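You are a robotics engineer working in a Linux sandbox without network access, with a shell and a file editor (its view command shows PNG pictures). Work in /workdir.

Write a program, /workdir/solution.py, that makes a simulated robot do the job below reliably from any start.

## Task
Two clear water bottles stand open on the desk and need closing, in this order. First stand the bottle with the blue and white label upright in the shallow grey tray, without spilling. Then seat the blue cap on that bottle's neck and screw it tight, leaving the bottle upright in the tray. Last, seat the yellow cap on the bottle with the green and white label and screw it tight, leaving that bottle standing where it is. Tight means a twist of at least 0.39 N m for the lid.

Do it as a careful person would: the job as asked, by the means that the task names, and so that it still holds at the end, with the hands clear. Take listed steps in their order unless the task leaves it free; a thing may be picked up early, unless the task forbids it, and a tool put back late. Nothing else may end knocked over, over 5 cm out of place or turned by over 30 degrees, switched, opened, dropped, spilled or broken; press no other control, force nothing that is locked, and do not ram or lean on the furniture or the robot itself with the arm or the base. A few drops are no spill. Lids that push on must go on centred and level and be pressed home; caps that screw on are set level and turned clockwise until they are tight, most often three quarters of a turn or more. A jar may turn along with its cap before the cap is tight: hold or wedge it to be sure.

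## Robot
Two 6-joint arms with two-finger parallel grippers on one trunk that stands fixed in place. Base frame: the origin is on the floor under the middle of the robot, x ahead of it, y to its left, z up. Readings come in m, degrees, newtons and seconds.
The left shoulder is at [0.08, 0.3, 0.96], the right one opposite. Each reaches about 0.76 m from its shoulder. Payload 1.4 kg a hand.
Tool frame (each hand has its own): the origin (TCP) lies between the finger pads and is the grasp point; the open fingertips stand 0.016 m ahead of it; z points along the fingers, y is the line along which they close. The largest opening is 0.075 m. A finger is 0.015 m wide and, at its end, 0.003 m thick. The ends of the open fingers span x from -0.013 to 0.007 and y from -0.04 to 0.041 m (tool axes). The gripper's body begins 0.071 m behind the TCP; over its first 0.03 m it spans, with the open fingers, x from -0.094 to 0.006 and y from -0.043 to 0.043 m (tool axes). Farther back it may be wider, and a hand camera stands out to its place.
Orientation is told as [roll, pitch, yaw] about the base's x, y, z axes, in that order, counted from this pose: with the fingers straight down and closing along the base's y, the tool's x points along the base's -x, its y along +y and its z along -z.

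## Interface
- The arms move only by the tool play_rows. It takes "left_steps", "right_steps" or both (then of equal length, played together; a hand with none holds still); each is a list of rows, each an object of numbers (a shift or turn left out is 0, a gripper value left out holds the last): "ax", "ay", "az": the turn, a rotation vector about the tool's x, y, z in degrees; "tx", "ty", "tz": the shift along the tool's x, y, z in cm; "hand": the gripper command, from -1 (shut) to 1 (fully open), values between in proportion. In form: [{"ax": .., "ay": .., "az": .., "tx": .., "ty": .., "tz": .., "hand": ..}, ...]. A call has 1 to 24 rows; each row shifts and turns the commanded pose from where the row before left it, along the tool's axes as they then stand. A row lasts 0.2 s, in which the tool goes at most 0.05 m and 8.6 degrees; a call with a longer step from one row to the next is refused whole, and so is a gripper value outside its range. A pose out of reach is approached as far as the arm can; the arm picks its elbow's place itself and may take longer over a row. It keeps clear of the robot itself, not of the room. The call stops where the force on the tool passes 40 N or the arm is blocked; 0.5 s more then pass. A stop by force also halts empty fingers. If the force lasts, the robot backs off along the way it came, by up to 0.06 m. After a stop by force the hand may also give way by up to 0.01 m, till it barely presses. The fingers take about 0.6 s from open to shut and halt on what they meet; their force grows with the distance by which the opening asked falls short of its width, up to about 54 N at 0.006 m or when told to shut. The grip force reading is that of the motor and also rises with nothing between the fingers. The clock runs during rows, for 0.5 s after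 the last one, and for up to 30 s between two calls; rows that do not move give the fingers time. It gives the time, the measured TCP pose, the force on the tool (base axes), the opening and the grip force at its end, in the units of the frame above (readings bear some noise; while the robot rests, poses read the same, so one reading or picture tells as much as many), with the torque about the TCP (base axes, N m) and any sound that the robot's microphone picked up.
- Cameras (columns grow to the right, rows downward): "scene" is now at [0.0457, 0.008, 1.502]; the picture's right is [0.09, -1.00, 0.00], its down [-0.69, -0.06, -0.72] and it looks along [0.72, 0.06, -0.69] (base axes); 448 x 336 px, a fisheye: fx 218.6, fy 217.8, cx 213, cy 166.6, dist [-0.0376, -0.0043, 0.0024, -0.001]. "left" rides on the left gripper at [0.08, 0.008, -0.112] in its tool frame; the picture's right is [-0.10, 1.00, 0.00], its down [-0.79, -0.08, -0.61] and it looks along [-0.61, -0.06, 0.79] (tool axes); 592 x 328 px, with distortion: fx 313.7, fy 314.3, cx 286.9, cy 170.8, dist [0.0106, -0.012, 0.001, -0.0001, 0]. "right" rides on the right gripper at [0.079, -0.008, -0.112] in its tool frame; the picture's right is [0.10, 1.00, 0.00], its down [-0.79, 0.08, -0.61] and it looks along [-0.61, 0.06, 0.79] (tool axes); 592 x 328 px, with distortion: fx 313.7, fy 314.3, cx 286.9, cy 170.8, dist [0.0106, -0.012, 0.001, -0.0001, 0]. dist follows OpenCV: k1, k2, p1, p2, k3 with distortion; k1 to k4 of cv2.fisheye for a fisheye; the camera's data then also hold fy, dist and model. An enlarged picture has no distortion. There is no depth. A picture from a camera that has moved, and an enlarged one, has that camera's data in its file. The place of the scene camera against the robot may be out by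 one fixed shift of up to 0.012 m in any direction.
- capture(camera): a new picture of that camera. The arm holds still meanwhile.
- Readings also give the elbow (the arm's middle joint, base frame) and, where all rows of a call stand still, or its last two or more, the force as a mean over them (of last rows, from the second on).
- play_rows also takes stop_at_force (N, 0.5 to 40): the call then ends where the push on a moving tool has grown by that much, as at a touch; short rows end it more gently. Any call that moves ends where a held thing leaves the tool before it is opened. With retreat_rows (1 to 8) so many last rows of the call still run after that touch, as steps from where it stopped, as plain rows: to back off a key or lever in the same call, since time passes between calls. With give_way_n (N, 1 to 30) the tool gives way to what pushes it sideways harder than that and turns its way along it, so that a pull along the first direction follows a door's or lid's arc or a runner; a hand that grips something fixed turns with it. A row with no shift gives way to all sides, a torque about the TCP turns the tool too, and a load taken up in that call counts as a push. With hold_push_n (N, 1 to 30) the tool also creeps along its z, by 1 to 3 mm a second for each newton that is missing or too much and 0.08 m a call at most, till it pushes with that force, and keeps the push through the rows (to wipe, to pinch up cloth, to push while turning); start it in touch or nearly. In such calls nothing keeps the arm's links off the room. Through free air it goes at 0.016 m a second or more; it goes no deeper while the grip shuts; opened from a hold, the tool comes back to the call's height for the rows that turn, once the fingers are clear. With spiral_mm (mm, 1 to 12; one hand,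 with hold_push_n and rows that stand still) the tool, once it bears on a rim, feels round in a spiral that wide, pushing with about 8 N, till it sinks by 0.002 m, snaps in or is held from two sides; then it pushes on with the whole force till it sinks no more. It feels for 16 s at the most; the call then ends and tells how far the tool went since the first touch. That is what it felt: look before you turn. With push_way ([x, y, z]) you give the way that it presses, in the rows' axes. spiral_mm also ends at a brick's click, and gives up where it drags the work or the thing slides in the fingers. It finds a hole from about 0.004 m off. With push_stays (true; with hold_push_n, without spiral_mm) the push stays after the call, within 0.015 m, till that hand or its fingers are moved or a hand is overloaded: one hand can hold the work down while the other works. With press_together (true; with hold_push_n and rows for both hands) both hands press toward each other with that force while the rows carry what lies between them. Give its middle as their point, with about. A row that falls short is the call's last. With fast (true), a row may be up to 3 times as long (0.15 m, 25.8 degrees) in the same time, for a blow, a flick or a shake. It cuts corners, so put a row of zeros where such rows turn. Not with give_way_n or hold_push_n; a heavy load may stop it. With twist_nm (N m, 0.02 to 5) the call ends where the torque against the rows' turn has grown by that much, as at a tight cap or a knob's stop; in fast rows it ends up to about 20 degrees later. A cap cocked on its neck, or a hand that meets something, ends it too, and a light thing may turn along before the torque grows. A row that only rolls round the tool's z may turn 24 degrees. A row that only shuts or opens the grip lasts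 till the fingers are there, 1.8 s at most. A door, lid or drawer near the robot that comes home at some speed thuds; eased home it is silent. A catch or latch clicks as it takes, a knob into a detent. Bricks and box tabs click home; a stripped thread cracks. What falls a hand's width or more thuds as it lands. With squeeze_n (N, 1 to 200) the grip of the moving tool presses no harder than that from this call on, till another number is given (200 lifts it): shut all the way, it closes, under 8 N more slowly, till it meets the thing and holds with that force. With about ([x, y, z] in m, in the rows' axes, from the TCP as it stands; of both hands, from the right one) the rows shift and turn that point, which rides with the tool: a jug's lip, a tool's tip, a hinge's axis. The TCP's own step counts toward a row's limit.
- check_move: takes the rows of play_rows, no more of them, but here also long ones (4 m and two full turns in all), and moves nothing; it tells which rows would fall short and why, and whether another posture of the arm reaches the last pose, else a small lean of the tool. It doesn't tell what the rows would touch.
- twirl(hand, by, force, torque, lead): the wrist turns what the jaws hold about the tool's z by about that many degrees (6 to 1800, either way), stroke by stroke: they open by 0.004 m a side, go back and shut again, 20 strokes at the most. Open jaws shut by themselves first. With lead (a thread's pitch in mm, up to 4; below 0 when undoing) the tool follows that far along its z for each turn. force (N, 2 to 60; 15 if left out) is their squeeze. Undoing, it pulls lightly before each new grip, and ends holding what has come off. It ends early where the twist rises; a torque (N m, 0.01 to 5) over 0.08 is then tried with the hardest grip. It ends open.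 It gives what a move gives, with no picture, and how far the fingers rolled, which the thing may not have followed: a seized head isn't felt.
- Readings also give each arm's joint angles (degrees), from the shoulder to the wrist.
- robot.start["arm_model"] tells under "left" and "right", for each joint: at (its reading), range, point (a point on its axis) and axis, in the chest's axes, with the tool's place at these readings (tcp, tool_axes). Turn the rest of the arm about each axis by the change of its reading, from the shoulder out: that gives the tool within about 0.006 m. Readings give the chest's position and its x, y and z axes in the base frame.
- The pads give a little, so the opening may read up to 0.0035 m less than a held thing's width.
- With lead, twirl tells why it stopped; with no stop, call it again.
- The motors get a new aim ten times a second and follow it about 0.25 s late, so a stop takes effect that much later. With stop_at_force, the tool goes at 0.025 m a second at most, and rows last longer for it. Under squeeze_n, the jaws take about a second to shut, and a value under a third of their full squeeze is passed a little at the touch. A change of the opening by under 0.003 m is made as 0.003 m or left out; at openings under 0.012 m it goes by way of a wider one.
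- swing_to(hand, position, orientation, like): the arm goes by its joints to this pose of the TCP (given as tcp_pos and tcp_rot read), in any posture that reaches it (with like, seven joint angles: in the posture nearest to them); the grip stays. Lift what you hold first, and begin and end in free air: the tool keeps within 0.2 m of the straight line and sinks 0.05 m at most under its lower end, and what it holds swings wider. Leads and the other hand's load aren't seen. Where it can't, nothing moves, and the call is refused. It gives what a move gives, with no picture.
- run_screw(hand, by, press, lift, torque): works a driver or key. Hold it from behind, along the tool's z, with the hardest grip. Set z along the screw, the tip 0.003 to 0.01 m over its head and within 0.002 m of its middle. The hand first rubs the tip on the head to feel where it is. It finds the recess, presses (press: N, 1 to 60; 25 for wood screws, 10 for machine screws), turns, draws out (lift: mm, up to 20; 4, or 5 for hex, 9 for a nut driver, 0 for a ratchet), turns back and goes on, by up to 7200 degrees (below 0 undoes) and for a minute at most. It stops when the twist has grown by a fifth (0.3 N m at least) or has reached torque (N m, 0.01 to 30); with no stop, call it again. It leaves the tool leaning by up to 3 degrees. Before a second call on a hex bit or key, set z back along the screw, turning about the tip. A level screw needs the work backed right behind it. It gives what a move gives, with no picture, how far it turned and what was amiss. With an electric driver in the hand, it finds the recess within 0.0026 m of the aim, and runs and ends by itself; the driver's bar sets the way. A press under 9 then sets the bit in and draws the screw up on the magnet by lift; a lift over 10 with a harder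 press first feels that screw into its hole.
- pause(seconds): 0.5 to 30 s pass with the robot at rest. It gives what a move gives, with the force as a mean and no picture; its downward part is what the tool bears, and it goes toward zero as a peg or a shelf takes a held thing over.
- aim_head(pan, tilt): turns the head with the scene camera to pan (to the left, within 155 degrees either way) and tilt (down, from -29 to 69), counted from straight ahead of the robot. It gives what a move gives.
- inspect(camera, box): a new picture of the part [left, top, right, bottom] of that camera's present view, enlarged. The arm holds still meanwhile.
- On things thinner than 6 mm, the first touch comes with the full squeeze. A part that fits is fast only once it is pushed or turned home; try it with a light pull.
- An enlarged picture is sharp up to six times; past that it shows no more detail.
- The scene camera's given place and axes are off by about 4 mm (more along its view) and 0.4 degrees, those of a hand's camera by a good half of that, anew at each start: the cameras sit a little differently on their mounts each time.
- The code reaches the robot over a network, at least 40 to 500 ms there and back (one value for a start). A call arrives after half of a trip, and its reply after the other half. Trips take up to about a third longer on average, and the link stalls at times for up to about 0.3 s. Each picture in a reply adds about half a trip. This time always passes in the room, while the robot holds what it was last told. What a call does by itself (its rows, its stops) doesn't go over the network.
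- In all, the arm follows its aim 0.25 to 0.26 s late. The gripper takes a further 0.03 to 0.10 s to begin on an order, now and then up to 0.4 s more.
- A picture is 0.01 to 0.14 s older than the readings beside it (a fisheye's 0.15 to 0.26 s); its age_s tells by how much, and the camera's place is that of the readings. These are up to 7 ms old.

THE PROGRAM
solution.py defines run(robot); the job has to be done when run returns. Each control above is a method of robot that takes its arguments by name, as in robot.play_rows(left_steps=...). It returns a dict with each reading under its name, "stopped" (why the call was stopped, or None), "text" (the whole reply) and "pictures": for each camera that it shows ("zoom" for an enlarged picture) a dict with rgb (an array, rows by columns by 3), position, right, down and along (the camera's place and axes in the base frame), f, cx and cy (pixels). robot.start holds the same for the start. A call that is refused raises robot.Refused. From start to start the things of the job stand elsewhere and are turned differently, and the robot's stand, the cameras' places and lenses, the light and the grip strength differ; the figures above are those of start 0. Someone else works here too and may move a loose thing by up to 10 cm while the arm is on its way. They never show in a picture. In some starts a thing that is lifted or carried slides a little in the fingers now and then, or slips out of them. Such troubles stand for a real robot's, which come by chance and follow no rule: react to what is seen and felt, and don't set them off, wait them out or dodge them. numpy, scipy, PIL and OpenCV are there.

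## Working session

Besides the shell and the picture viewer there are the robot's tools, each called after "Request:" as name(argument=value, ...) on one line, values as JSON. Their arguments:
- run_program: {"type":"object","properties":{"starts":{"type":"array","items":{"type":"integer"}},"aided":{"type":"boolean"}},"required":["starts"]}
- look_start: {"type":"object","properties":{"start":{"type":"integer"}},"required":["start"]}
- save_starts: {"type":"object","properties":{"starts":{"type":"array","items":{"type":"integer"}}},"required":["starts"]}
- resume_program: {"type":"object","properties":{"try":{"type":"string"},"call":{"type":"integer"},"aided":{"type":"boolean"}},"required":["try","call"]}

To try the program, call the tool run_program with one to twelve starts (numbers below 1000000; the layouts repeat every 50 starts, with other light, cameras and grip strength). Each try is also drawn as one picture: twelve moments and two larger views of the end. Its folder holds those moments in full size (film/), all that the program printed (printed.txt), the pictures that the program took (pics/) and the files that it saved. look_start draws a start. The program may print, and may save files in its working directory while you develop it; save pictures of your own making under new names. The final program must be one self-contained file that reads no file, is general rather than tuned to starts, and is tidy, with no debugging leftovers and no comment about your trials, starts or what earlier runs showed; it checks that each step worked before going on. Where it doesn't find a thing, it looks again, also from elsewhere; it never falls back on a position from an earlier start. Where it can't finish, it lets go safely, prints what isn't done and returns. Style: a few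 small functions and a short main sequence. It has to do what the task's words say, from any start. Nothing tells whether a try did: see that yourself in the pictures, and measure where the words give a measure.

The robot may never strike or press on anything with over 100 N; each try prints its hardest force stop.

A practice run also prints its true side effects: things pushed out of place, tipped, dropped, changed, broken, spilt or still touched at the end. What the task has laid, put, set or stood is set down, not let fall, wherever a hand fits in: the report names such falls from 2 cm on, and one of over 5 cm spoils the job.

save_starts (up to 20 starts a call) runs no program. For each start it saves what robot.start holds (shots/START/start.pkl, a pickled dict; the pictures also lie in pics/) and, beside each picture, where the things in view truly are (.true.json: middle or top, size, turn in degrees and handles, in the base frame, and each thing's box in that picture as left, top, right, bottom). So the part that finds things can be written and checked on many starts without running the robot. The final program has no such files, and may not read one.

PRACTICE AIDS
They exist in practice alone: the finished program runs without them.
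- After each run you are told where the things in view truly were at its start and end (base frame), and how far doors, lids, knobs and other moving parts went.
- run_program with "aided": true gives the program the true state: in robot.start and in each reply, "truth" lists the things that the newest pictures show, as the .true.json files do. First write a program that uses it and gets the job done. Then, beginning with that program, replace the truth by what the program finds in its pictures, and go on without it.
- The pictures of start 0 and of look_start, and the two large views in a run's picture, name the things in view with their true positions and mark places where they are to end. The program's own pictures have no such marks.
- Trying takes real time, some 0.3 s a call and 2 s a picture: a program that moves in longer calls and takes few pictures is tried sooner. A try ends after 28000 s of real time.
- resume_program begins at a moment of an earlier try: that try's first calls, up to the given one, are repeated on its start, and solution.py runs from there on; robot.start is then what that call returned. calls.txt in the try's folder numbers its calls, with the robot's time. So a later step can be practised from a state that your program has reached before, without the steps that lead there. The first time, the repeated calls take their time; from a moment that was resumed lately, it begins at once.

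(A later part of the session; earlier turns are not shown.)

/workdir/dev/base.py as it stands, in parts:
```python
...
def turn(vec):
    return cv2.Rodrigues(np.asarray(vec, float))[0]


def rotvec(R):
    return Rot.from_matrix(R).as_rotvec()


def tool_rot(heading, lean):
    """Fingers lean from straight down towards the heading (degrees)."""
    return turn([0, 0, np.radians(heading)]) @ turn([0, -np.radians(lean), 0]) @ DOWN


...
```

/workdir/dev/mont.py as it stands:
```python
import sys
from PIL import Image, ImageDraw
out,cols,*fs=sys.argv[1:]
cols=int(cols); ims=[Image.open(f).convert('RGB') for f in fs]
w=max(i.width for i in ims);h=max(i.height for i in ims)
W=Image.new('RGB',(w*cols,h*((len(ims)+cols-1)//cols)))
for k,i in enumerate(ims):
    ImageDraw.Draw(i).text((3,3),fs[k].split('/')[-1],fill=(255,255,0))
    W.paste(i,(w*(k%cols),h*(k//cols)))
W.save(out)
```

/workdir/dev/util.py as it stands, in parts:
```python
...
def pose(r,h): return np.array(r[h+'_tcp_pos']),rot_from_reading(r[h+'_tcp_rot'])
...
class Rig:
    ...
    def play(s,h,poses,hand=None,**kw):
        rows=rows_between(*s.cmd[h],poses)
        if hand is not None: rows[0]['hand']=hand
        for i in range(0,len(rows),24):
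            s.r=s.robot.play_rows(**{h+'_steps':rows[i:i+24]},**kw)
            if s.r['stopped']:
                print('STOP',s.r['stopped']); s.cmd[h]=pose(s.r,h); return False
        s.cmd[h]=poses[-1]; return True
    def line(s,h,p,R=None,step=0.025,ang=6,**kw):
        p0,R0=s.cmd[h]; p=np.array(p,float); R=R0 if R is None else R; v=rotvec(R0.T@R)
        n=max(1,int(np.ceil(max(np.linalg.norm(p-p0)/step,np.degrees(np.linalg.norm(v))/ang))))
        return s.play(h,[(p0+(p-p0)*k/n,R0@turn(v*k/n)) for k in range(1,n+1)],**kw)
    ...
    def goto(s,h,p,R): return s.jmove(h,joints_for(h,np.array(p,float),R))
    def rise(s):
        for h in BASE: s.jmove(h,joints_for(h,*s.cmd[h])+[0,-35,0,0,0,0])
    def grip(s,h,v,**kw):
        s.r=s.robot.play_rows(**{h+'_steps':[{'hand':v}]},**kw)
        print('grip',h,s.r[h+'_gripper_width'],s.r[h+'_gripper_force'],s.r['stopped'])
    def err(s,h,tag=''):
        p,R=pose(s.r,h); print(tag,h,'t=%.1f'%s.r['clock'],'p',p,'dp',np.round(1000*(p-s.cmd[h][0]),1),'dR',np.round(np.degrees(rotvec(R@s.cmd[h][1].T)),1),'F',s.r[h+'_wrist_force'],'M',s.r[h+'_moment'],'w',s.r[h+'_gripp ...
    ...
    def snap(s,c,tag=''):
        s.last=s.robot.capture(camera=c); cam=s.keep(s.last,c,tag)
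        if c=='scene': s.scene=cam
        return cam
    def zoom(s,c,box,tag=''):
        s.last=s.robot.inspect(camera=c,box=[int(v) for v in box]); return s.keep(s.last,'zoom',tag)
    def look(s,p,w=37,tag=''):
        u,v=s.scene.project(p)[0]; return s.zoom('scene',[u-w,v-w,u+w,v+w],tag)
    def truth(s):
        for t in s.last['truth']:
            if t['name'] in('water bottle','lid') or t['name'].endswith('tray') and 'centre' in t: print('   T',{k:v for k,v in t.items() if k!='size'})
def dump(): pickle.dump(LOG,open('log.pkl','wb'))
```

```bash
cd /workdir; head -22 runs/005_start0/printed.txt | cut -c1-220; ls runs/005_start0 runs/005_start0/pics;  python3 dev/mont.py m.png 3 runs/005_start0/pics/*_zoom.png
```

```text
view right t=10.0 p [ 0.4196 -0.023   1.1219] dp [-0.4 -3.   1.9] dR [-0.1 -0.4 -0.4] F [0.2, -0.4, 1.1] M [-0.06, 0.01, -0.04] w 0.075
view right t=14.4 p [ 0.4212 -0.0209  1.1162] dp [ 1.2 -0.9 -3.8] dR [-0.8  0.5  0.1] F [3.4, 5.1, 3.8] M [-0.14, 0.05, 0.0] w 0.075
view right t=18.9 p [ 0.4187 -0.0192  1.1253] dp [-1.3  0.8  5.3] dR [-0.  -0.6 -0.2] F [0.6, 0.5, 3.0] M [-0.03, 0.06, -0.03] w 0.075
pose right t=23.2 p [ 0.479  -0.1607  1.0209] dp [-1.  -0.7  0.9] dR [ 0.7 -0.  -0.1] F [-1.9, -1.3, -0.7] M [0.01, 0.01, -0.03] w 0.075
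every row is in reach
step 0 1 right t=24.1 p [ 0.4794 -0.1609  1.021 ] dp [-1.6 -0.9  1. ] dR [ 0.4 -0.1 -0.3] F [-3.6, -2.1, -1.5] M [0.05, 0.0, 0.0] w 0.075
step 0 1 right t=24.9 p [ 0.4796 -0.1611  1.0212] dp [-2.4 -1.1  1.2] dR [ 0.5 -0.1 -0.3] F [-4.2, -1.9, -3.0] M [0.06, -0.02, 0.03] w 0.075
step 0 1 right t=25.7 p [ 0.4818 -0.1607  1.0219] dp [-1.2 -0.7  1.9] dR [ 0.6 -0.3 -0.3] F [-5.4, -2.0, -2.2] M [0.05, -0.02, 0.02] w 0.075
step 0 1 right t=26.4 p [ 0.4828 -0.1605  1.0214] dp [-1.2 -0.5  1.4] dR [ 0.6 -0.3 -0.3] F [-4.0, -0.8, -2.6] M [0.04, -0.01, 0.0] w 0.075
step 0 1 right t=27.2 p [ 0.484  -0.1602  1.0207] dp [-1.  -0.2  0.7] dR [ 0.6 -0.3 -0.3] F [-4.3, -2.1, -2.5] M [0.04, -0.03, -0.01] w 0.075
step 0 -1 right t=28.0 p [ 0.4839 -0.1599  1.0208] dp [-0.1  0.1  0.8] dR [ 0.6 -0.3 -0.3] F [-3.0, 0.2, -1.3] M [0.03, -0.01, 0.0] w 0.075
step 0 -1 right t=28.8 p [ 0.4839 -0.16    1.021 ] dp [ 0.9 -0.   1. ] dR [ 0.6 -0.3 -0.3] F [0.8, 0.3, 0.9] M [0.05, -0.01, 0.04] w 0.075
step 0 -1 right t=29.6 p [ 0.4833 -0.1593  1.0213] dp [1.3 0.7 1.3] dR [ 0.5 -0.3 -0.2] F [2.8, -1.0, 1.3] M [0.03, -0.01, 0.0] w 0.075
step 0 -1 right t=30.4 p [ 0.4833 -0.1595  1.0213] dp [2.3 0.5 1.3] dR [ 0.5 -0.3 -0.2] F [1.5, 0.8, 1.6] M [0.05, -0.01, -0.01] w 0.075
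step 0 -1 right t=31.2 p [ 0.4828 -0.1596  1.0198] dp [ 2.8  0.4 -0.2] dR [ 0.4 -0.1 -0.2] F [3.5, 0.9, 2.4] M [0.03, -0.03, 0.02] w 0.075
step 1 1 right t=32.0 p [ 0.4827 -0.1593  1.0198] dp [ 2.7 -0.3 -0.2] dR [ 0.4  0.  -0.1] F [2.7, 0.5, 2.2] M [0.09, -0.02, 0.07] w 0.075
step 1 1 right t=32.7 p [ 0.4822 -0.1585  1.0197] dp [ 2.2 -0.5 -0.3] dR [ 0.4 -0.1 -0.1] F [5.6, 0.8, 2.1] M [0.06, 0.01, 0.05] w 0.075
step 1 1 right t=33.5 p [ 0.482  -0.1577  1.0197] dp [ 2.  -0.7 -0.3] dR [ 0.3 -0.   0. ] F [0.4, -0.6, -0.8] M [0.01, -0.06, 0.03] w 0.075
step 1 1 right t=34.3 p [ 0.4816 -0.1571  1.0197] dp [ 1.6 -1.1 -0.3] dR [ 0.3 -0.  -0. ] F [0.4, -0.4, 0.3] M [0.07, -0.05, 0.01] w 0.075
step 1 1 right t=35.1 p [ 0.4812 -0.1553  1.0197] dp [ 1.2 -0.3 -0.3] dR [ 0.3 -0.   0.1] F [-0.4, -0.5, -0.6] M [0.04, -0.04, 0.05] w 0.075
step 1 -1 right t=35.9 p [ 0.4814 -0.1559  1.0197] dp [ 1.4  0.1 -0.3] dR [ 0.3 -0.1 -0. ] F [1.6, 0.4, 0.6] M [0.02, -0.03, 0.05] w 0.075
step 1 -1 right t=36.7 p [ 0.4815 -0.1563  1.0197] dp [ 1.5  0.7 -0.3] dR [ 0.3 -0.  -0. ] F [1.5, 0.6, 0.1] M [0.04, -0.01, 0.04] w 0.075
runs/005_start0:
calls.txt
film
film.png
log.pkl
pics
printed.txt
solution.py

runs/005_start0/pics:
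000_left.json
000_left.png
000_right.json
000_right.png
000_scene.json
000_scene.png
006_scene.json
006_scene.png
008_zoom.json
008_zoom.png
011_zoom.json
011_zoom.png
013_zoom.json
013_zoom.png
```

View /workdir/m.png

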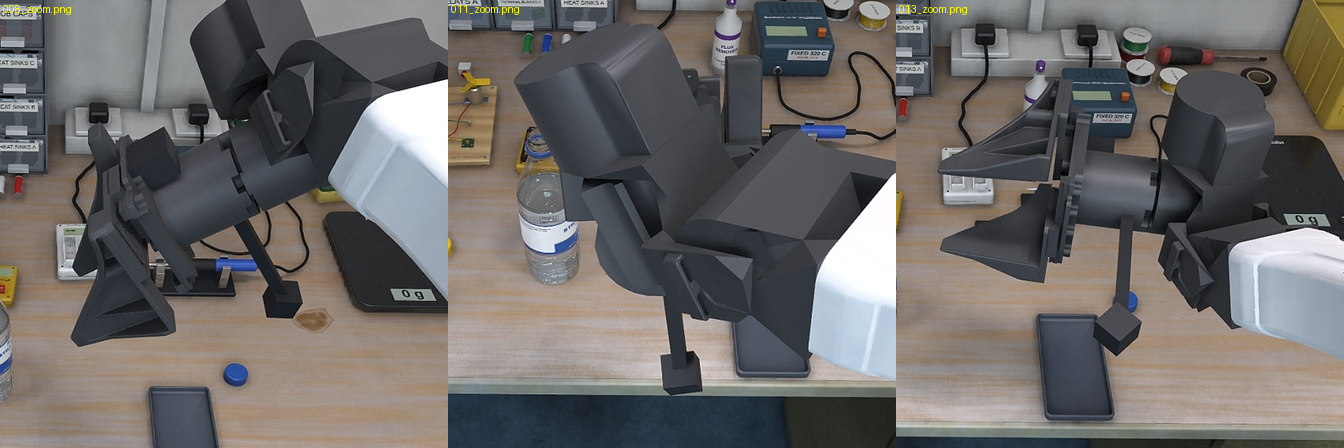

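```bash
cd /workdir; cat >> dev/util.py <<'E'
_log=open('log.txt','w'); _print=print
def print(*a): _print(*a,file=_log,flush=True)
def thing(g,name,near):
    c=[t for t in g.last['truth'] if t['name']==name and 'centre' in t]
    return min(c,key=lambda t:np.linalg.norm(np.array(t['centre'][:2])-near[:2]))
def settle(g,h,p,R,n=3):
    for k in range(n):
        pm,Rm=pose(g.r,h)
        g.line(h,g.cmd[h][0]+(p-pm),turn(rotvec(R@Rm.T))@g.cmd[h][1])
def both(g,h,tag):
    g.snap(h,tag); g.zoom(h,[190,100,390,260],tag)
E
cat > dev/e3.py <<'E'
def run(robot):
    g=Rig(robot); g.rise()
    robot.aim_head(pan=0,tilt=50); robot.pause(seconds=1); g.snap('scene'); g.truth()
    h='left'
    cap=np.array([0.53,0.23,0.7665]); neck=np.array([0.409,0.14,0.973])
    R=tool_rot(-20,35); G=np.array([-0.001,0,0.011])
    g.goto(h,cap-R@G+[0,0,.25],R)
    g.line(h,cap-R@G+[0,0,.10]); g.err(h,'hi'); g.snap(h,'hi')
    g.line(h,cap-R@G+[0,0,.03]); g.err(h,'mid'); both(g,h,'mid'); g.look(cap,25,'mid')
    g.line(h,cap-R@G+[0,0,-.015],step=0.005,stop_at_force=8); g.err(h,'touch'); both(g,h,'touch');g.look(cap,25,'touch')
    g.line(h,g.cmd[h][0]+[0,0,.003]); g.err(h,'up')
    g.grip(h,-1); g.err(h,'shut'); both(g,h,'shut'); g.truth()
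    g.line(h,g.cmd[h][0]+[0,0,.25]); g.err(h,'lifted'); both(g,h,'lifted'); g.truth()
    R=tool_rot(-10,35)
    g.line(h,neck-R@G+[0,0,.03],R); g.err(h,'over'); both(g,h,'over'); g.truth(); g.look(neck,25,'over')
    dump()
E
cat dev/base.py dev/kin.py dev/util.py dev/e3.py > solution.py
```

```text
(no output)
```

Request:
run_program(starts=[18], aided=true)

```text
start 18: the program ran to its end; ended at 23 s after 27 calls; force stops 0; side effects: water bottle/cap is still touched; picture: runs/006_start18/film.png
truly, at the start (base frame, m): water bottle middle [0.593, 0.069, 0.866], turned 55.0 degrees; grey battery tray top [0.43, -0.16, 0.763], turned 0.0 degrees; water bottle middle [0.409, 0.14, 0.866], turned 0.0 degrees; grey battery tray middle [0.43, -0.16, 0.766], turned 0.0 degrees; lid middle [0.53, -0.24, 0.766], turned -90.0 degrees; lid middle [0.53, 0.23, 0.766], turned -90.0 degrees; soldering iron middle [0.711, -0.205, 0.799], turned -90.0 degrees; green practice board middle [0.645, -0.085, 0.774], turned -90.0 degrees; transistor bag middle [0.657, 0.5, 0.765]; steel board holder middle [0.645, -0.085, 0.767], turned -90.0 degrees; soldering iron rest middle [0.71, -0.19, 0.783], turned -90.0 degrees; test button middle [0.676, 0.088, 0.78], slid to -0.0 (shut 0.0, open 0.002); experiment board middle [0.75, 0.31, 0.78], turned -87.0 degrees; yellow battery tester middle [0.695, 0.105, 0.774], turned -94.0 degrees; top desk drawer middle [0.535, -0.569, 0.618], slid to 0.0 (shut 0.0, open 0.36); kitchen scale tare button middle [0.674, -0.575, 0.779], slid to -0.0 (shut 0.0, open 0.002)
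truly, at the end (base frame, m): water bottle middle [0.593, 0.069, 0.866], turned 55.0 degrees; grey battery tray top [0.43, -0.16, 0.763], turned 0.0 degrees; water bottle middle [0.409, 0.14, 0.866], turned 0.0 degrees; lid middle [0.411, 0.142, 0.998], turned -82.0 degrees; grey battery tray middle [0.43, -0.16, 0.766], turned 0.0 degrees; tester contact spring middle [0.671, 0.132, 0.785], slid to -0.0 (shut 0.0, open 0.002); lid middle [0.53, -0.24, 0.766], turned -90.0 degrees; test button middle [0.676, 0.088, 0.78], slid to -0.0 (shut 0.0, open 0.002); yellow battery tester middle [0.695, 0.105, 0.774], turned -94.0 degrees; yellow bell button middle [0.702, 0.273, 0.779], slid to -0.0 (shut 0.0, open 0.002); green practice board middle [0.645, -0.085, 0.774], turned -90.0 degrees; servo dial middle [0.702, 0.32, 0.79], turned to 0.0 degrees (shut 0.0, open 180.0); steel board holder middle [0.645, -0.085, 0.767], turned -90.0 degrees; motor switch middle [0.693, 0.369, 0.782], slid to 0.0 (shut 0.0, open 0.012); soldering iron middle [0.711, -0.205, 0.799], turned -90.0 degrees
truly, parts that move: test button slides from 0 (shut) to 2 (open) mm: -0 at the start, -0 to -0 on the way, -0 at the end; top desk drawer slides from 0 (shut) to 360 (open) mm: 0 at the start, 0 to 0 on the way, 0 at the end; kitchen scale tare button slides from 0 (shut) to 2 (open) mm: -0 at the start, -0 to -0 on the way, -0 at the end; yellow bell button slides from 0 (shut) to 2 (open) mm: -0 at the start, -0 to -0 on the way, -0 at the end; servo dial turns from 0 (shut) to 180 (open) degrees: 0 at the start, 0 to 0 on the way, 0 at the end; motor switch slides from 0 (shut) to 12 (open) mm: 0 at the start, 0 to 0 on the way, 0 at the end; board power switch slides from 0 (shut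) to 12 (open) mm: 0 at the start, 0 to 0 on the way, 0 at the end; yellow propeller turns from 0 (shut) to 360 (open) degrees: -0 at the start, -0 to -0 on the way, -0 at the end
```

```bash
cd /workdir; D=runs/006_start18; grep -v "battery\|water" $D/log.txt | cut -c1-200; ls $D/pics/*.png | tail -n +5 | xargs python3 dev/mont.py m.png 4
```

```text
   T {'name': 'lid', 'centre': [0.53, 0.23, 0.766], 'yaw': -90.0, 'tilt': 0, 'foot_top_z': [0.76, 0.773]}
   T {'name': 'lid', 'centre': [0.53, -0.24, 0.766], 'yaw': -90.0, 'tilt': 0, 'foot_top_z': [0.76, 0.773]}
hi left t=10.3 p [0.5237 0.2347 0.8803] dp [0.4 2.3 5.4] dR [ 0.1 -0.6  0.5] F [0.3, -0.2, 2.2] M [0.02, 0.11, 0.04] w 0.075
mid left t=11.7 p [0.5236 0.2349 0.8114] dp [0.3 2.5 6.5] dR [ 0.1 -0.6  0.5] F [1.9, -0.1, 1.6] M [0.02, 0.11, 0.02] w 0.075
STOP stopped in row 10 (left hand): the force on the tool changed by as much as was asked; the commanded pose now lies on the row's line, as far along as the tool got
touch left t=14.7 p [0.5237 0.2344 0.7797] dp [0. 0. 0.] dR [0. 0. 0.] F [-0.5, -0.5, 0.1] M [0.03, 0.0, -0.01] w 0.075
up left t=16.0 p [0.5237 0.2342 0.78  ] dp [ 0.  -0.2 -2.7] dR [-0.  -0.1 -0. ] F [1.9, -0.5, -0.8] M [0.05, -0.04, 0.02] w 0.075
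grip left 0.0307 50.7 None
shut left t=17.3 p [0.5234 0.2341 0.7798] dp [-0.3 -0.3 -2.9] dR [ 0.   0.  -0.1] F [0.0, -0.2, -0.8] M [0.01, -0.03, -0.01] w 0.0307
   T {'name': 'lid', 'centre': [0.531, 0.232, 0.767], 'yaw': -90.0, 'tilt': 0, 'foot_top_z': [0.76, 0.773]}
lifted left t=20.2 p [0.5224 0.2336 1.0295] dp [-1.3 -0.8 -3.2] dR [ 0.1 -0.  -0. ] F [-6.3, 0.4, -4.6] M [-0.01, -0.14, -0.03] w 0.0307
   T {'name': 'lid', 'centre': [0.53, 0.231, 1.016], 'yaw': -90.0, 'tilt': 0, 'foot_top_z': [1.01, 1.023]}
   T {'name': 'lid', 'centre': [0.53, -0.24, 0.766], 'yaw': -90.0, 'tilt': 0, 'foot_top_z': [0.76, 0.773]}
over left t=22.6 p [0.4023 0.1428 1.0103] dp [ 0.3  1.6 -1.1] dR [-0.1  0.8 -0.9] F [3.6, -0.5, 2.1] M [0.01, 0.06, -0.09] w 0.0307
   T {'name': 'lid', 'centre': [0.411, 0.142, 0.998], 'yaw': -82.0, 'tilt': 1, 'foot_top_z': [0.991, 1.005]}
   T {'name': 'lid', 'centre': [0.53, -0.24, 0.766], 'yaw': -90.0, 'tilt': 0, 'foot_top_z': [0.76, 0.773]}
```

View /workdir/m.png

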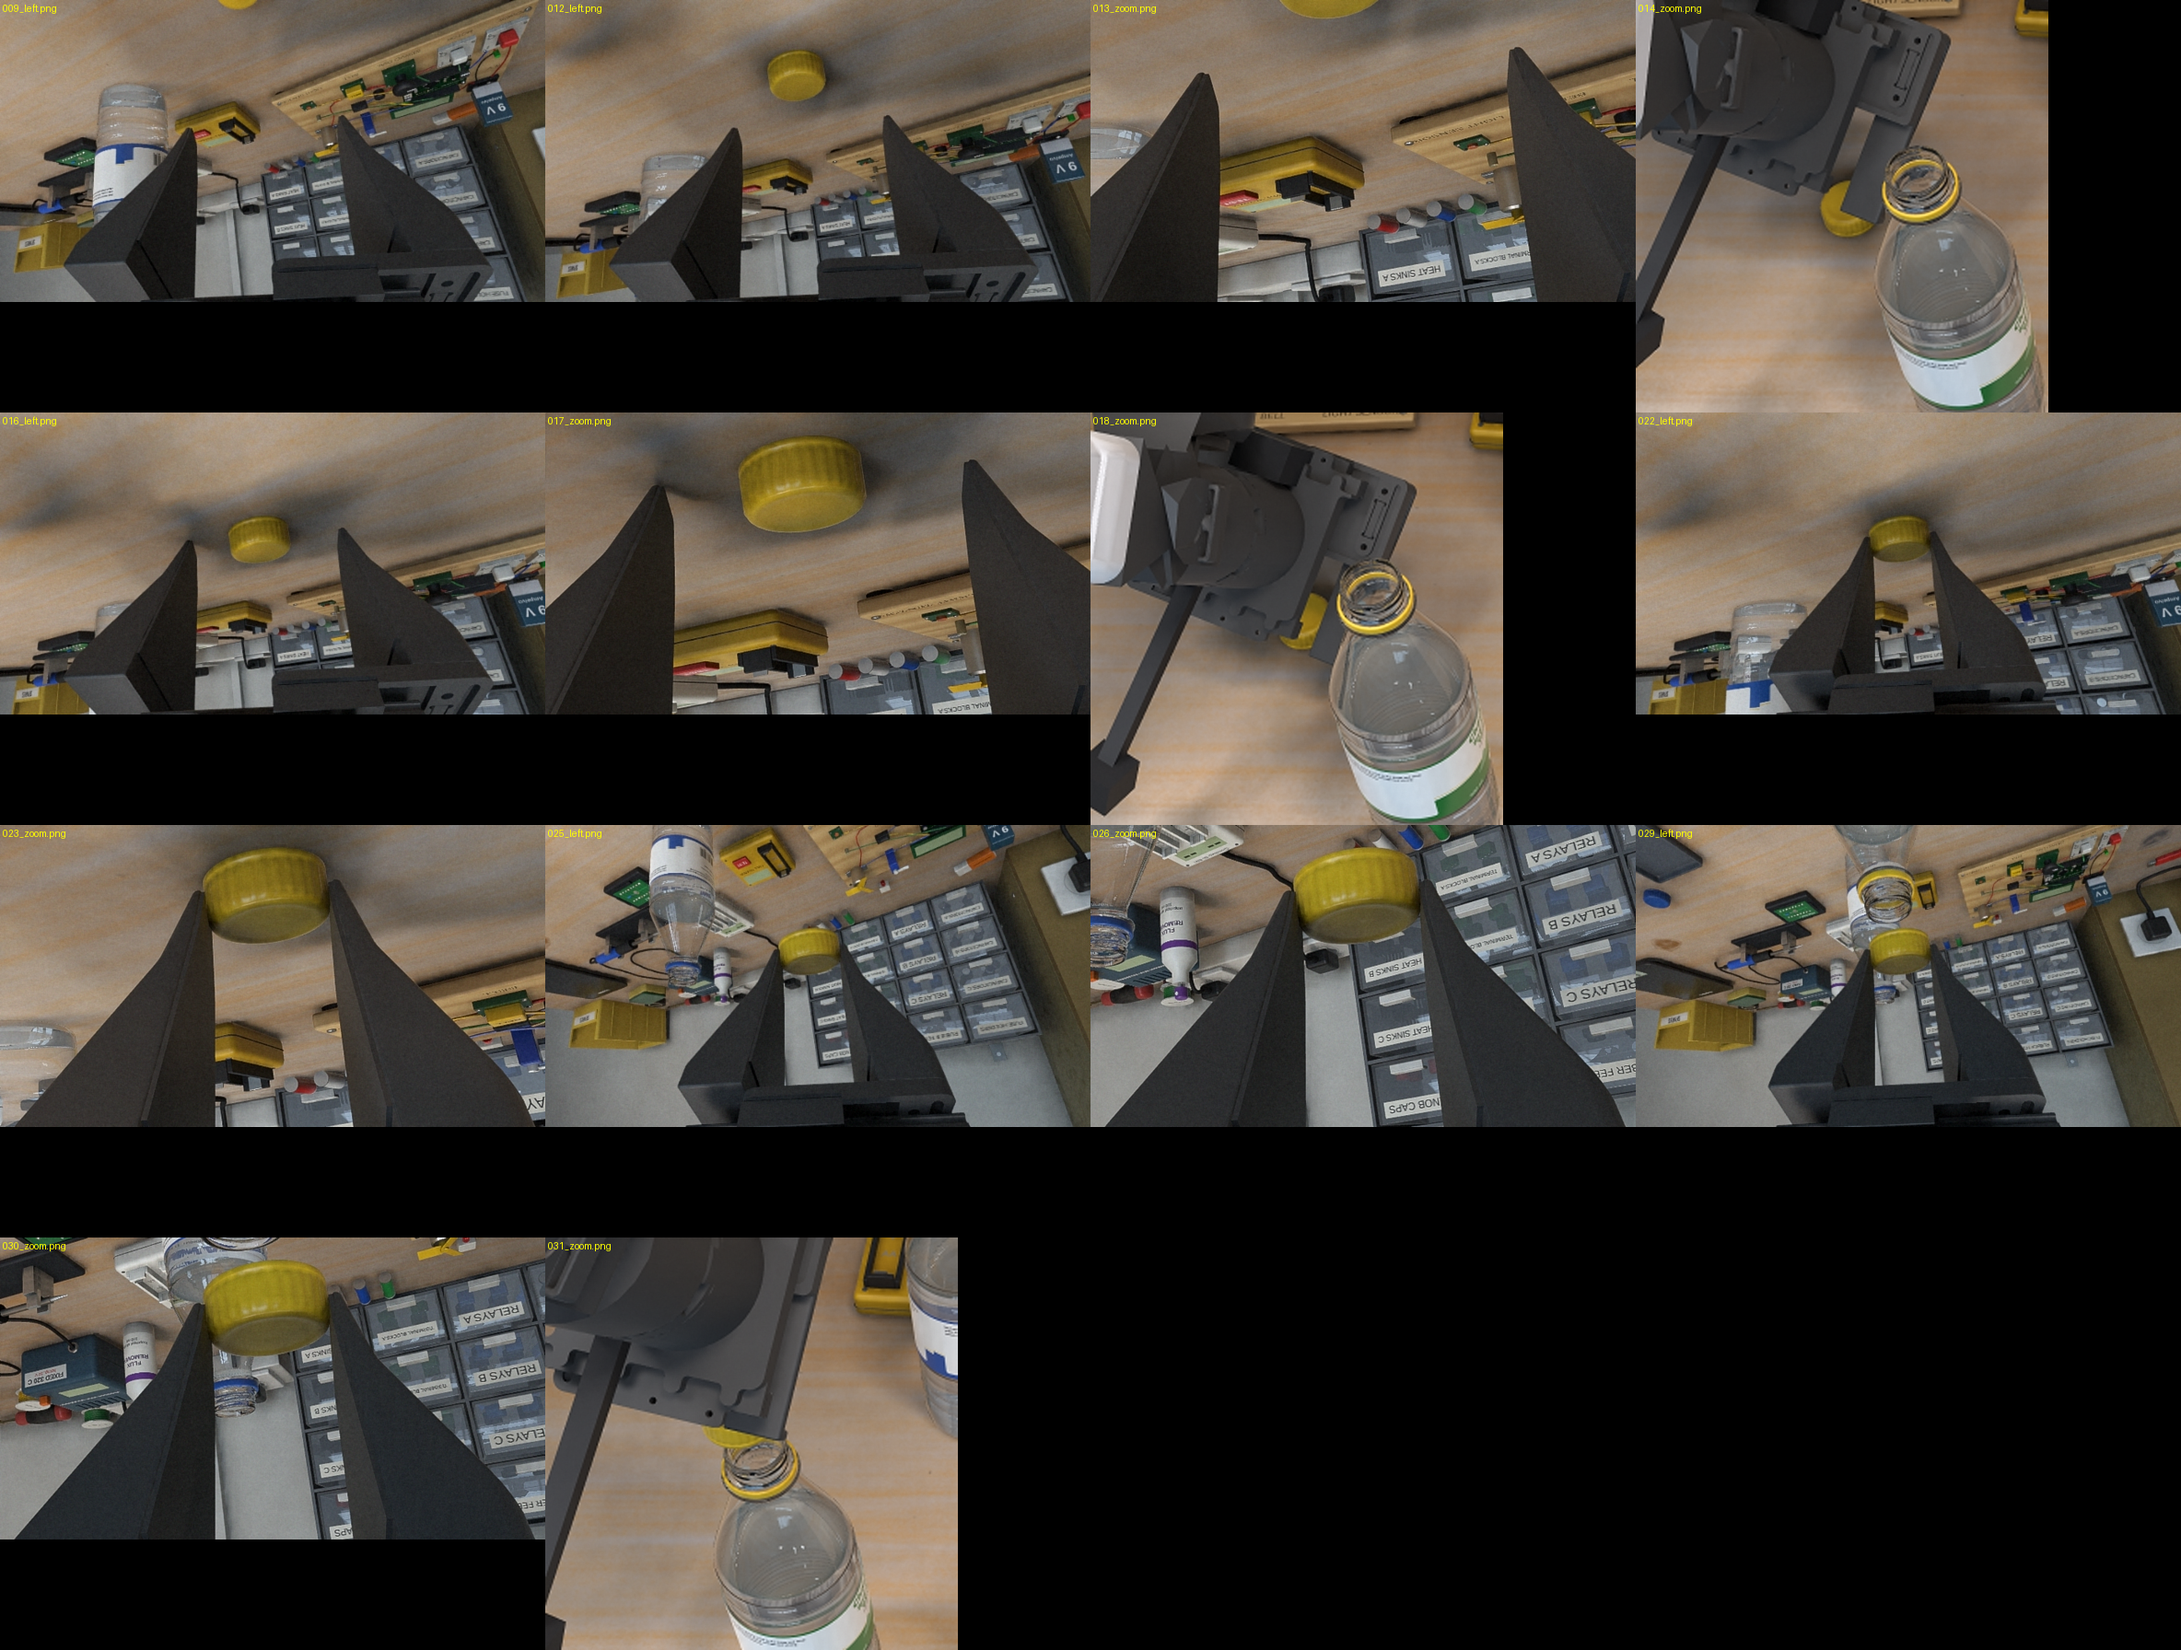

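```bash
cd /workdir; tail -8 runs/006_start18/calls.txt; cat >> dev/util.py <<'E'
def lid(g,h,near,tag=''):
    g.snap(h,tag); t=thing(g,'lid',near); b=thing(g,'water bottle',near)
    print('    lid',t['centre'],'yaw',t['yaw'],'tilt',t['tilt'],{k:v for k,v in t.items() if k not in('name','centre','yaw','tilt','size')},'| bottle',b['centre'],b['yaw'],b['tilt'])
    return np.array(t['centre'])
def arc(g,h,c,deg,per=5,dz=0,**kw):
    p0,R0=g.cmd[h]; n=int(np.ceil(abs(deg)/per)); ps=[]
    for k in range(1,n+1):
        T=turn([0,0,np.radians(deg*k/n)]); ps.append((c+T@(p0-c)+[0,0,dz*k/n],T@R0))
    return g.play(h,ps,**kw)
E
cat > dev/e4.py <<'E'
def run(robot):
    g=Rig(robot); g.snap('scene')
    neck=np.array([0.409,0.14,0.973]); h='left'; G=np.array([-0.001,0,0.011])
    g.cmd[h]=(neck-tool_rot(-10,35)@G+[0,0,.03],tool_rot(-10,35))
    R=tool_rot(55,80); p=np.array([0.409,0.14,0.86]); d=R[:,2]*[1,1,0]
    g.goto('right',p-0.12*d+[0,0,.12],R)
    g.line('right',p-0.10*d); g.err('right','pre'); g.snap('right','pre')
    settle(g,'right',p-0.06*d,R,2); g.err('right','pre2'); g.snap('right','pre2')
    g.line('right',g.cmd['right'][0]+0.06*d,step=0.01); g.err('right','around'); g.snap('right','around'); lid(g,h,neck)
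    g.grip('right',-1,squeeze_n=25); g.err('right','held'); g.snap('right','held'); g.look(p,35)
    for k in range(3):
        c=lid(g,h,neck); b=np.array(thing(g,'water bottle',neck)['centre'])
        g.line(h,g.cmd[h][0]+(np.r_[b[:2],0.986]-c)); g.err(h,'align')
    lid(g,h,neck); g.zoom(h,[190,60,390,200])
    for k in range(9):
        g.line(h,g.cmd[h][0]+[0,0,-.003],step=0.0015); g.err(h,'down'); lid(g,h,neck); print(g.r['text'].split('head pan')[1][20:], [l for l in g.r['text'].split('\n') if 'sound' in l or 'hear' in l])
    g.zoom(h,[190,60,390,200])
    dump()
E
cat dev/base.py dev/kin.py dev/util.py dev/e4.py > solution.py
```

```text
20 17.6 s inspect
21 20.2 s play_rows
22 20.3 s capture
23 20.5 s inspect
24 22.6 s play_rows
25 22.6 s capture
26 22.8 s inspect
27 23.0 s inspect
```

Request:
resume_program(try="runs/006_start18", call=24, aided=true)

```text
start 18: the program ran to its end; ended at 50 s after 40 calls; force stops 0; side effects: water bottle is still touched; water bottle/cap is still touched; picture: runs/007_start18/film.png
truly, at the start (base frame, m): water bottle middle [0.593, 0.069, 0.866], turned 55.0 degrees; grey battery tray top [0.43, -0.16, 0.763], turned 0.0 degrees; water bottle middle [0.409, 0.14, 0.866], turned 0.0 degrees; grey battery tray middle [0.43, -0.16, 0.766], turned 0.0 degrees; lid middle [0.53, -0.24, 0.766], turned -90.0 degrees; lid middle [0.53, 0.23, 0.766], turned -90.0 degrees; soldering iron middle [0.711, -0.205, 0.799], turned -90.0 degrees; green practice board middle [0.645, -0.085, 0.774], turned -90.0 degrees; transistor bag middle [0.657, 0.5, 0.765]; steel board holder middle [0.645, -0.085, 0.767], turned -90.0 degrees; soldering iron rest middle [0.71, -0.19, 0.783], turned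 -90.0 degrees; test button middle [0.676, 0.088, 0.78], slid to -0.0 (shut 0.0, open 0.002); experiment board middle [0.75, 0.31, 0.78], turned -87.0 degrees; yellow battery tester middle [0.695, 0.105, 0.774], turned -94.0 degrees; top desk drawer middle [0.535, -0.569, 0.618], slid to 0.0 (shut 0.0, open 0.36); kitchen scale tare button middle [0.674, -0.575, 0.779], slid to -0.0 (shut 0.0, open 0.002)
truly, at the end (base frame, m): water bottle middle [0.593, 0.069, 0.866], turned 55.0 degrees; water bottle middle [0.409, 0.14, 0.867], turned 0.0 degrees; lid middle [0.411, 0.138, 0.98], turned -81.0 degrees; tester contact spring middle [0.671, 0.132, 0.785], slid to -0.0 (shut 0.0, open 0.002); yellow battery tester middle [0.695, 0.105, 0.774], turned -94.0 degrees; grey battery tray middle [0.43, -0.16, 0.766], turned 0.0 degrees; yellow bell button middle [0.702, 0.273, 0.779], slid to -0.0 (shut 0.0, open 0.002); green practice board middle [0.645, -0.085, 0.774], turned -90.0 degrees; steel board holder middle [0.645, -0.085, 0.767], turned -90.0 degrees; servo dial middle [0.702, 0.32, 0.79], turned to 0.0 degrees (shut 0.0, open 180.0); motor switch middle [0.693, 0.369, 0.782], slid to 0.0 (shut 0.0, open 0.012); second bay contact spring middle [0.727, -0.054, 0.791], slid to -0.0 (shut 0.0, open 0.002); experiment board middle [0.75, 0.31, 0.78], turned -87.0 degrees; board power switch middle [0.691, 0.407, 0.782], slid to 0.0 (shut 0.0, open 0.012); yellow propeller middle [0.8, 0.22, 0.806], turned to -0.0 degrees (shut 0.0, open 360.0); white battery charger middle [0.77, -0.035, 0.777], turned -88.0 degrees
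truly, parts that move: test button slides from 0 (shut) to 2 (open) mm: -0 at the start, -0 to -0 on the way, -0 at the end; top desk drawer slides from 0 (shut) to 360 (open) mm: 0 at the start, 0 to 0 on the way, 0 at the end; kitchen scale tare button slides from 0 (shut) to 2 (open) mm: -0 at the start, -0 to -0 on the way, -0 at the end; enter key slides from 0 (shut) to 2 (open) mm: -0 at the start, -0 to -0 on the way, -0 at the end; yellow bell button slides from 0 (shut) to 2 (open) mm: -0 at the start, -0 to -0 on the way, -0 at the end; servo dial turns from 0 (shut) to 180 (open) degrees: 0 at the start, 0 to 0 on the way, 0 at the end; motor switch slides from 0 (shut) to 12 (open) mm: 0 at the start, 0 to 0 on the way, 0 at the end; board power switch slides from 0 (shut) to 12 (open) mm: 0 at the start, 0 to 0 on the way, 0 at the end
```

```bash
cd /workdir; D=runs/007_start18; grep -v "^ \[\]" $D/log.txt | cut -c1-200; ls $D/pics/*.png | tr '\n' ' ' | sed "s#$D/pics/##g"; python3 dev/mont.py m.png 3 $(ls $D/pics/*right.png | tail -4) $(ls $D/pics/*zoom.png | tail -3)
```

```text
pre right t=27.6 p [0.3482 0.0571 0.8622] dp [-4.3 -2.2  2.2] dR [-0.4  0.6 -0.2] F [-0.7, -1.5, 4.2] M [-0.09, 0.17, 0.05] w 0.075
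pre2 right t=29.6 p [0.3769 0.0926 0.8585] dp [0.1 0.7 3.9] dR [ 0.4  0.1 -0.2] F [0.1, 0.1, 2.4] M [-0.01, 0.04, 0.01] w 0.075
around right t=31.6 p [0.4111 0.1396 0.8602] dp [ 0.4 -0.7  5.6] dR [ 0.6 -0.2 -0. ] F [-1.5, -3.1, 1.8] M [0.08, -0.03, 0.01] w 0.075
    lid [0.41, 0.142, 0.998] yaw -82.0 tilt 1 {'foot_top_z': [0.991, 1.004]} | bottle [0.409, 0.14, 0.866] 0.0 0
grip right 0.0626 22.7 None
held right t=33.1 p [0.4127 0.1393 0.8605] dp [ 2.  -1.   5.9] dR [ 0.7 -0.5 -0.5] F [-1.7, -3.0, -0.1] M [0.12, -0.07, -0.03] w 0.0626
    lid [0.41, 0.142, 0.998] yaw -82.0 tilt 1 {'foot_top_z': [0.991, 1.004]} | bottle [0.408, 0.141, 0.867] 0.0 1
align left t=34.4 p [0.399  0.1415 0.9981] dp [-1.   1.3 -1.3] dR [ 0.1  1.  -0.6] F [4.9, -2.8, 2.8] M [-0.02, 0.11, -0.08] w 0.0307
    lid [0.407, 0.142, 0.986] yaw -81.0 tilt 1 {'foot_top_z': [0.979, 0.992]} | bottle [0.408, 0.141, 0.867] 0.0 1
align left t=35.4 p [0.3983 0.1407 0.9977] dp [-2.7  1.5 -1.7] dR [ 0.1  1.  -0.7] F [1.1, -0.6, 0.5] M [0.01, 0.05, -0.08] w 0.0307
    lid [0.407, 0.141, 0.986] yaw -81.0 tilt 1 {'foot_top_z': [0.979, 0.992]} | bottle [0.408, 0.141, 0.867] 0.0 1
align left t=36.3 p [0.3985 0.141  0.9977] dp [-3.5  1.8 -1.7] dR [ 0.2  1.  -0.6] F [-0.1, -0.7, 1.5] M [0.01, 0.07, -0.06] w 0.0307
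    lid [0.407, 0.141, 0.986] yaw -81.0 tilt 1 {'foot_top_z': [0.979, 0.992]} | bottle [0.408, 0.141, 0.867] 0.0 1
down left t=37.9 p [0.3997 0.1402 0.997 ] dp [-2.3  1.   0.6] dR [-0.   0.7 -0.6] F [3.0, -1.7, 2.4] M [0.02, 0.06, -0.05] w 0.0307
    lid [0.408, 0.14, 0.985] yaw -81.0 tilt 1 {'foot_top_z': [0.978, 0.992]} | bottle [0.408, 0.141, 0.867] 0.0 1
down left t=39.2 p [0.3995 0.14   0.9936] dp [-2.5  0.8  0.2] dR [-0.1  0.6 -0.6] F [1.8, 0.1, 1.5] M [0.01, 0.05, -0.05] w 0.0306
    lid [0.408, 0.14, 0.982] yaw -81.0 tilt 1 {'foot_top_z': [0.975, 0.988]} | bottle [0.408, 0.141, 0.867] 0.0 1
down left t=40.6 p [0.4002 0.1394 0.9916] dp [-1.8  0.2  1.2] dR [-0.1  0.5 -0.5] F [0.8, -1.2, 2.1] M [0.0, 0.14, -0.02] w 0.0306
    lid [0.409, 0.139, 0.98] yaw -81.0 tilt 1 {'foot_top_z': [0.973, 0.987]} | bottle [0.408, 0.141, 0.867] 0.0 1
down left t=42.0 p [0.4007 0.1393 0.9913] dp [-1.3  0.1  3.9] dR [-0.2  0.2 -0.6] F [1.7, -1.6, 3.8] M [0.04, 0.14, -0.05] w 0.0306
    lid [0.409, 0.139, 0.98] yaw -81.0 tilt 1 {'foot_top_z': [0.973, 0.987]} | bottle [0.409, 0.141, 0.867] 0.0 0
down left t=43.4 p [0.4016 0.1387 0.9911] dp [-0.4 -0.5  6.7] dR [-0.4 -0.1 -0.5] F [2.7, -1.1, 5.6] M [0.07, 0.16, -0.06] w 0.0306
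    lid [0.41, 0.138, 0.98] yaw -81.0 tilt 2 {'foot_top_z': [0.973, 0.987]} | bottle [0.409, 0.14, 0.867] 0.0 0
down left t=44.8 p [0.4016 0.1385 0.991 ] dp [-0.4 -0.7  9.6] dR [-0.4 -0.6 -0.5] F [0.5, 0.1, 5.8] M [0.07, 0.16, -0.02] w 0.0306
    lid [0.41, 0.138, 0.98] yaw -81.0 tilt 2 {'foot_top_z': [0.973, 0.987]} | bottle [0.409, 0.14, 0.867] 0.0 0
down left t=46.2 p [0.4017 0.1384 0.9908] dp [-0.3 -0.8 12.4] dR [-0.6 -1.2 -0.5] F [1.0, -0.3, 6.9] M [0.1, 0.16, -0.04] w 0.0306
    lid [0.41, 0.138, 0.98] yaw -81.0 tilt 3 {'foot_top_z': [0.973, 0.987]} | bottle [0.409, 0.14, 0.867] 0.0 0
down left t=47.8 p [0.4019 0.1383 0.9907] dp [-0.1 -0.9 15.3] dR [-0.7 -1.5 -0.5] F [1.0, 0.0, 9.1] M [0.18, 0.15, -0.04] w 0.0306
    lid [0.411, 0.138, 0.98] yaw -81.0 tilt 3 {'foot_top_z': [0.973, 0.987]} | bottle [0.409, 0.14, 0.867] 0.0 0
down left t=49.1 p [0.4024 0.1392 0.9906] dp [ 0.4 -0.  18.2] dR [-0.7 -1.9 -0.4] F [-0.3, 0.7, 9.3] M [0.13, 0.19, 0.02] w 0.0306
    lid [0.411, 0.138, 0.98] yaw -81.0 tilt 3 {'foot_top_z': [0.973, 0.988]} | bottle [0.409, 0.14, 0.867] 0.0 0
030_scene.png 033_right.png 037_right.png 039_right.png 040_left.png 043_right.png 044_zoom.png 045_left.png 047_left.png 049_left.png 051_left.png 052_zoom.png 054_left.png 057_left.png 059_left.png 061_left.png 063_left.png 066_left.png 068_left.png 070_left.png 072_left.png 073_zoom.png 
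```

View /workdir/m.png

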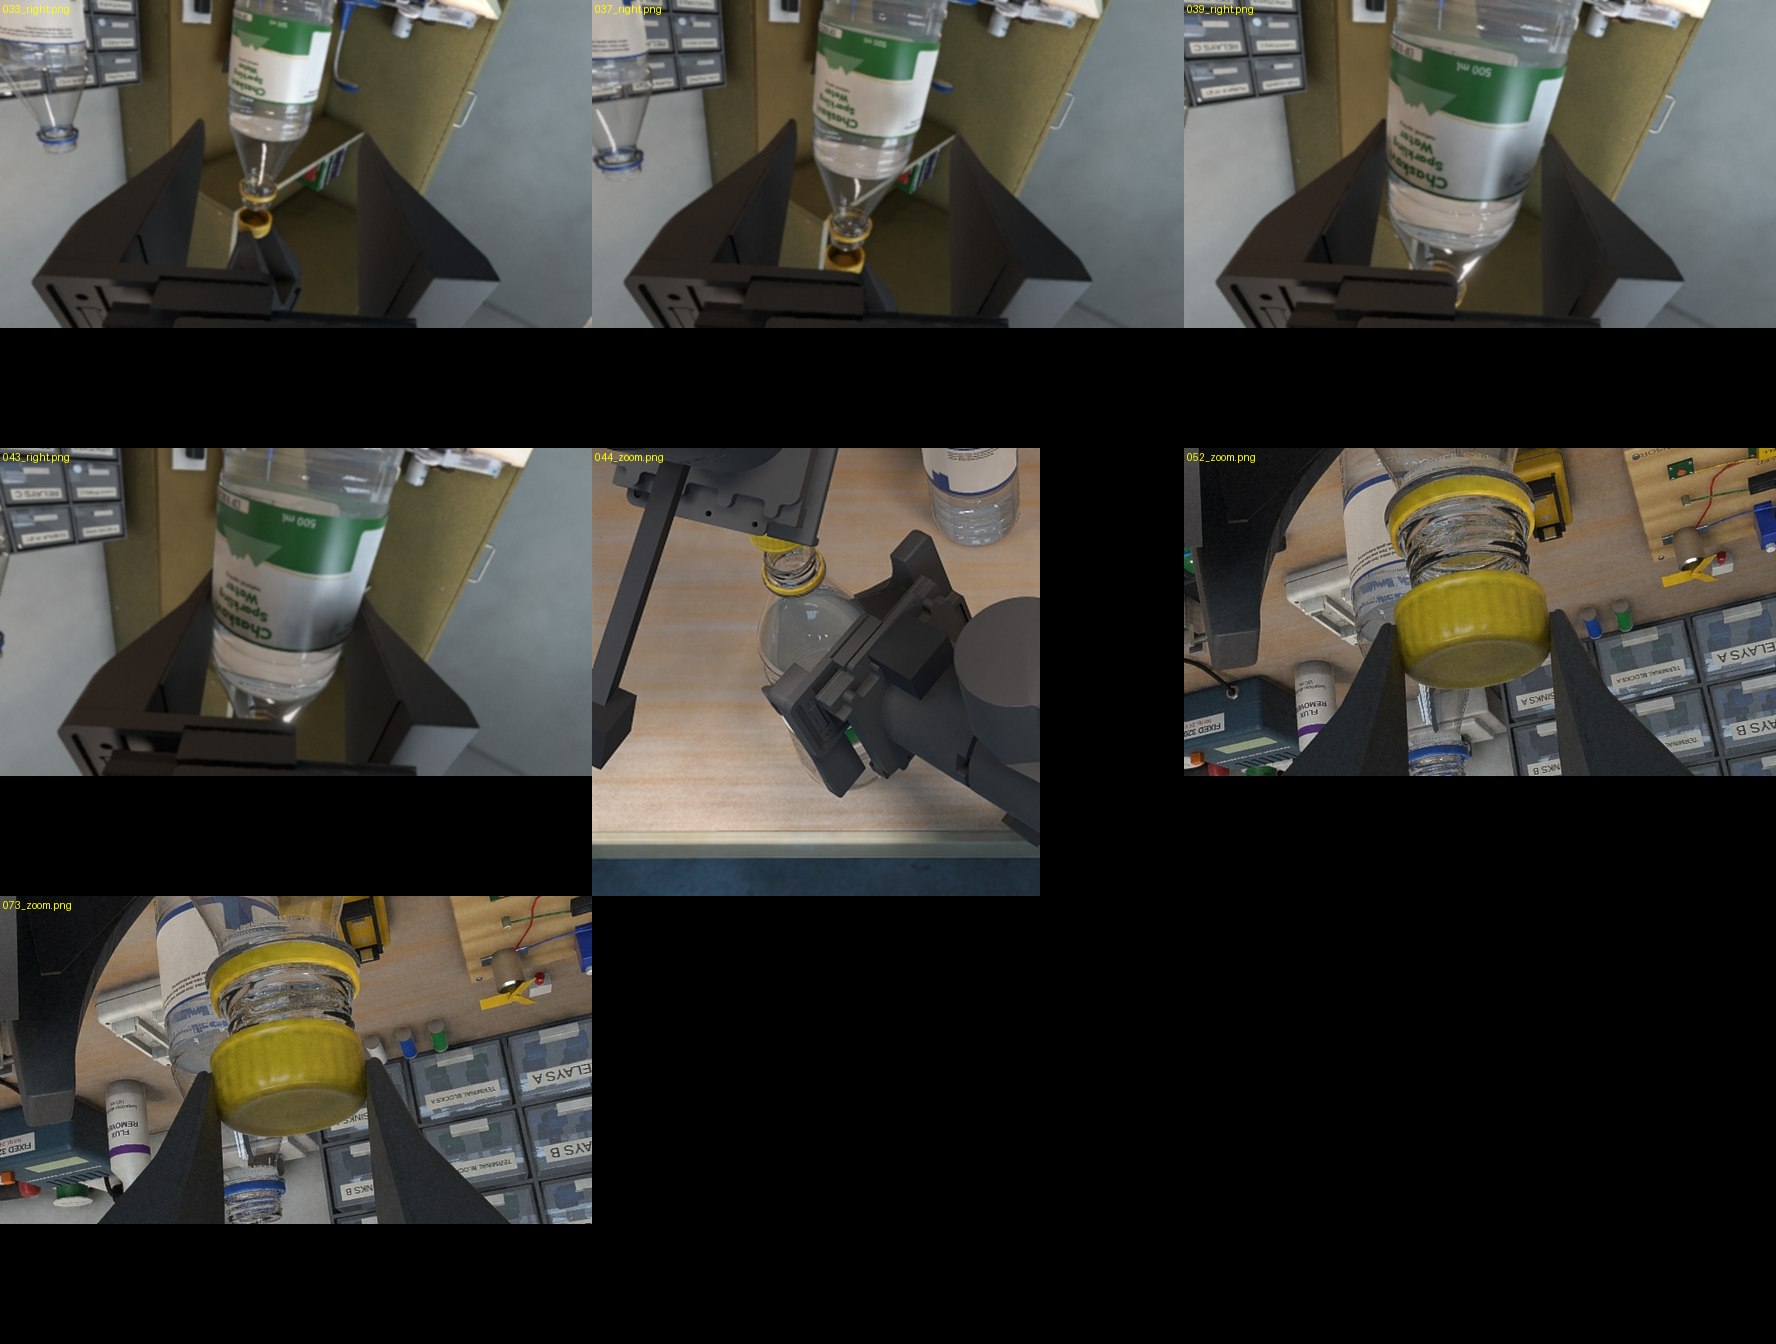

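```bash
cd /workdir; sed -n 40,50p runs/007_start18/calls.txt | tr '\n' ';'; cat > dev/e5.py <<'E'
def run(robot):
    g=Rig(robot)
    neck=np.array([0.409,0.14,0.973]); h='left'
    g.cmd[h]=(g.cmd[h][0]+[0.0023,-0.001,-0.0006],g.cmd[h][1])
    g.err(h); lid(g,h,neck)
    way=[float(v) for v in g.cmd[h][1].T@[0,0,-1]]
    g.r=robot.play_rows(left_steps=[{'tx':0}]*10,hold_push_n=8,spiral_mm=4,push_way=way); print(g.r['stopped'],g.r['text']); g.err(h); lid(g,h,neck)
    g.zoom(h,[190,60,390,200])
    g.cmd[h]=pose(g.r,h)
    for k in range(4):
        c=lid(g,h,neck)
        arc(g,h,c,-12,per=4); g.err(h,'turn')
    lid(g,h,neck);g.zoom(h,[190,60,390,200])
    dump()
E
cat dev/base.py dev/kin.py dev/util.py dev/e5.py > solution.py
```

```text
40 34.5 s capture;41 35.4 s play_rows;42 35.5 s capture;43 36.3 s play_rows;44 36.5 s capture;45 36.6 s inspect;46 37.9 s play_rows;47 38.0 s capture;48 39.2 s play_rows;49 39.3 s capture;50 40.6 s play_rows;
```

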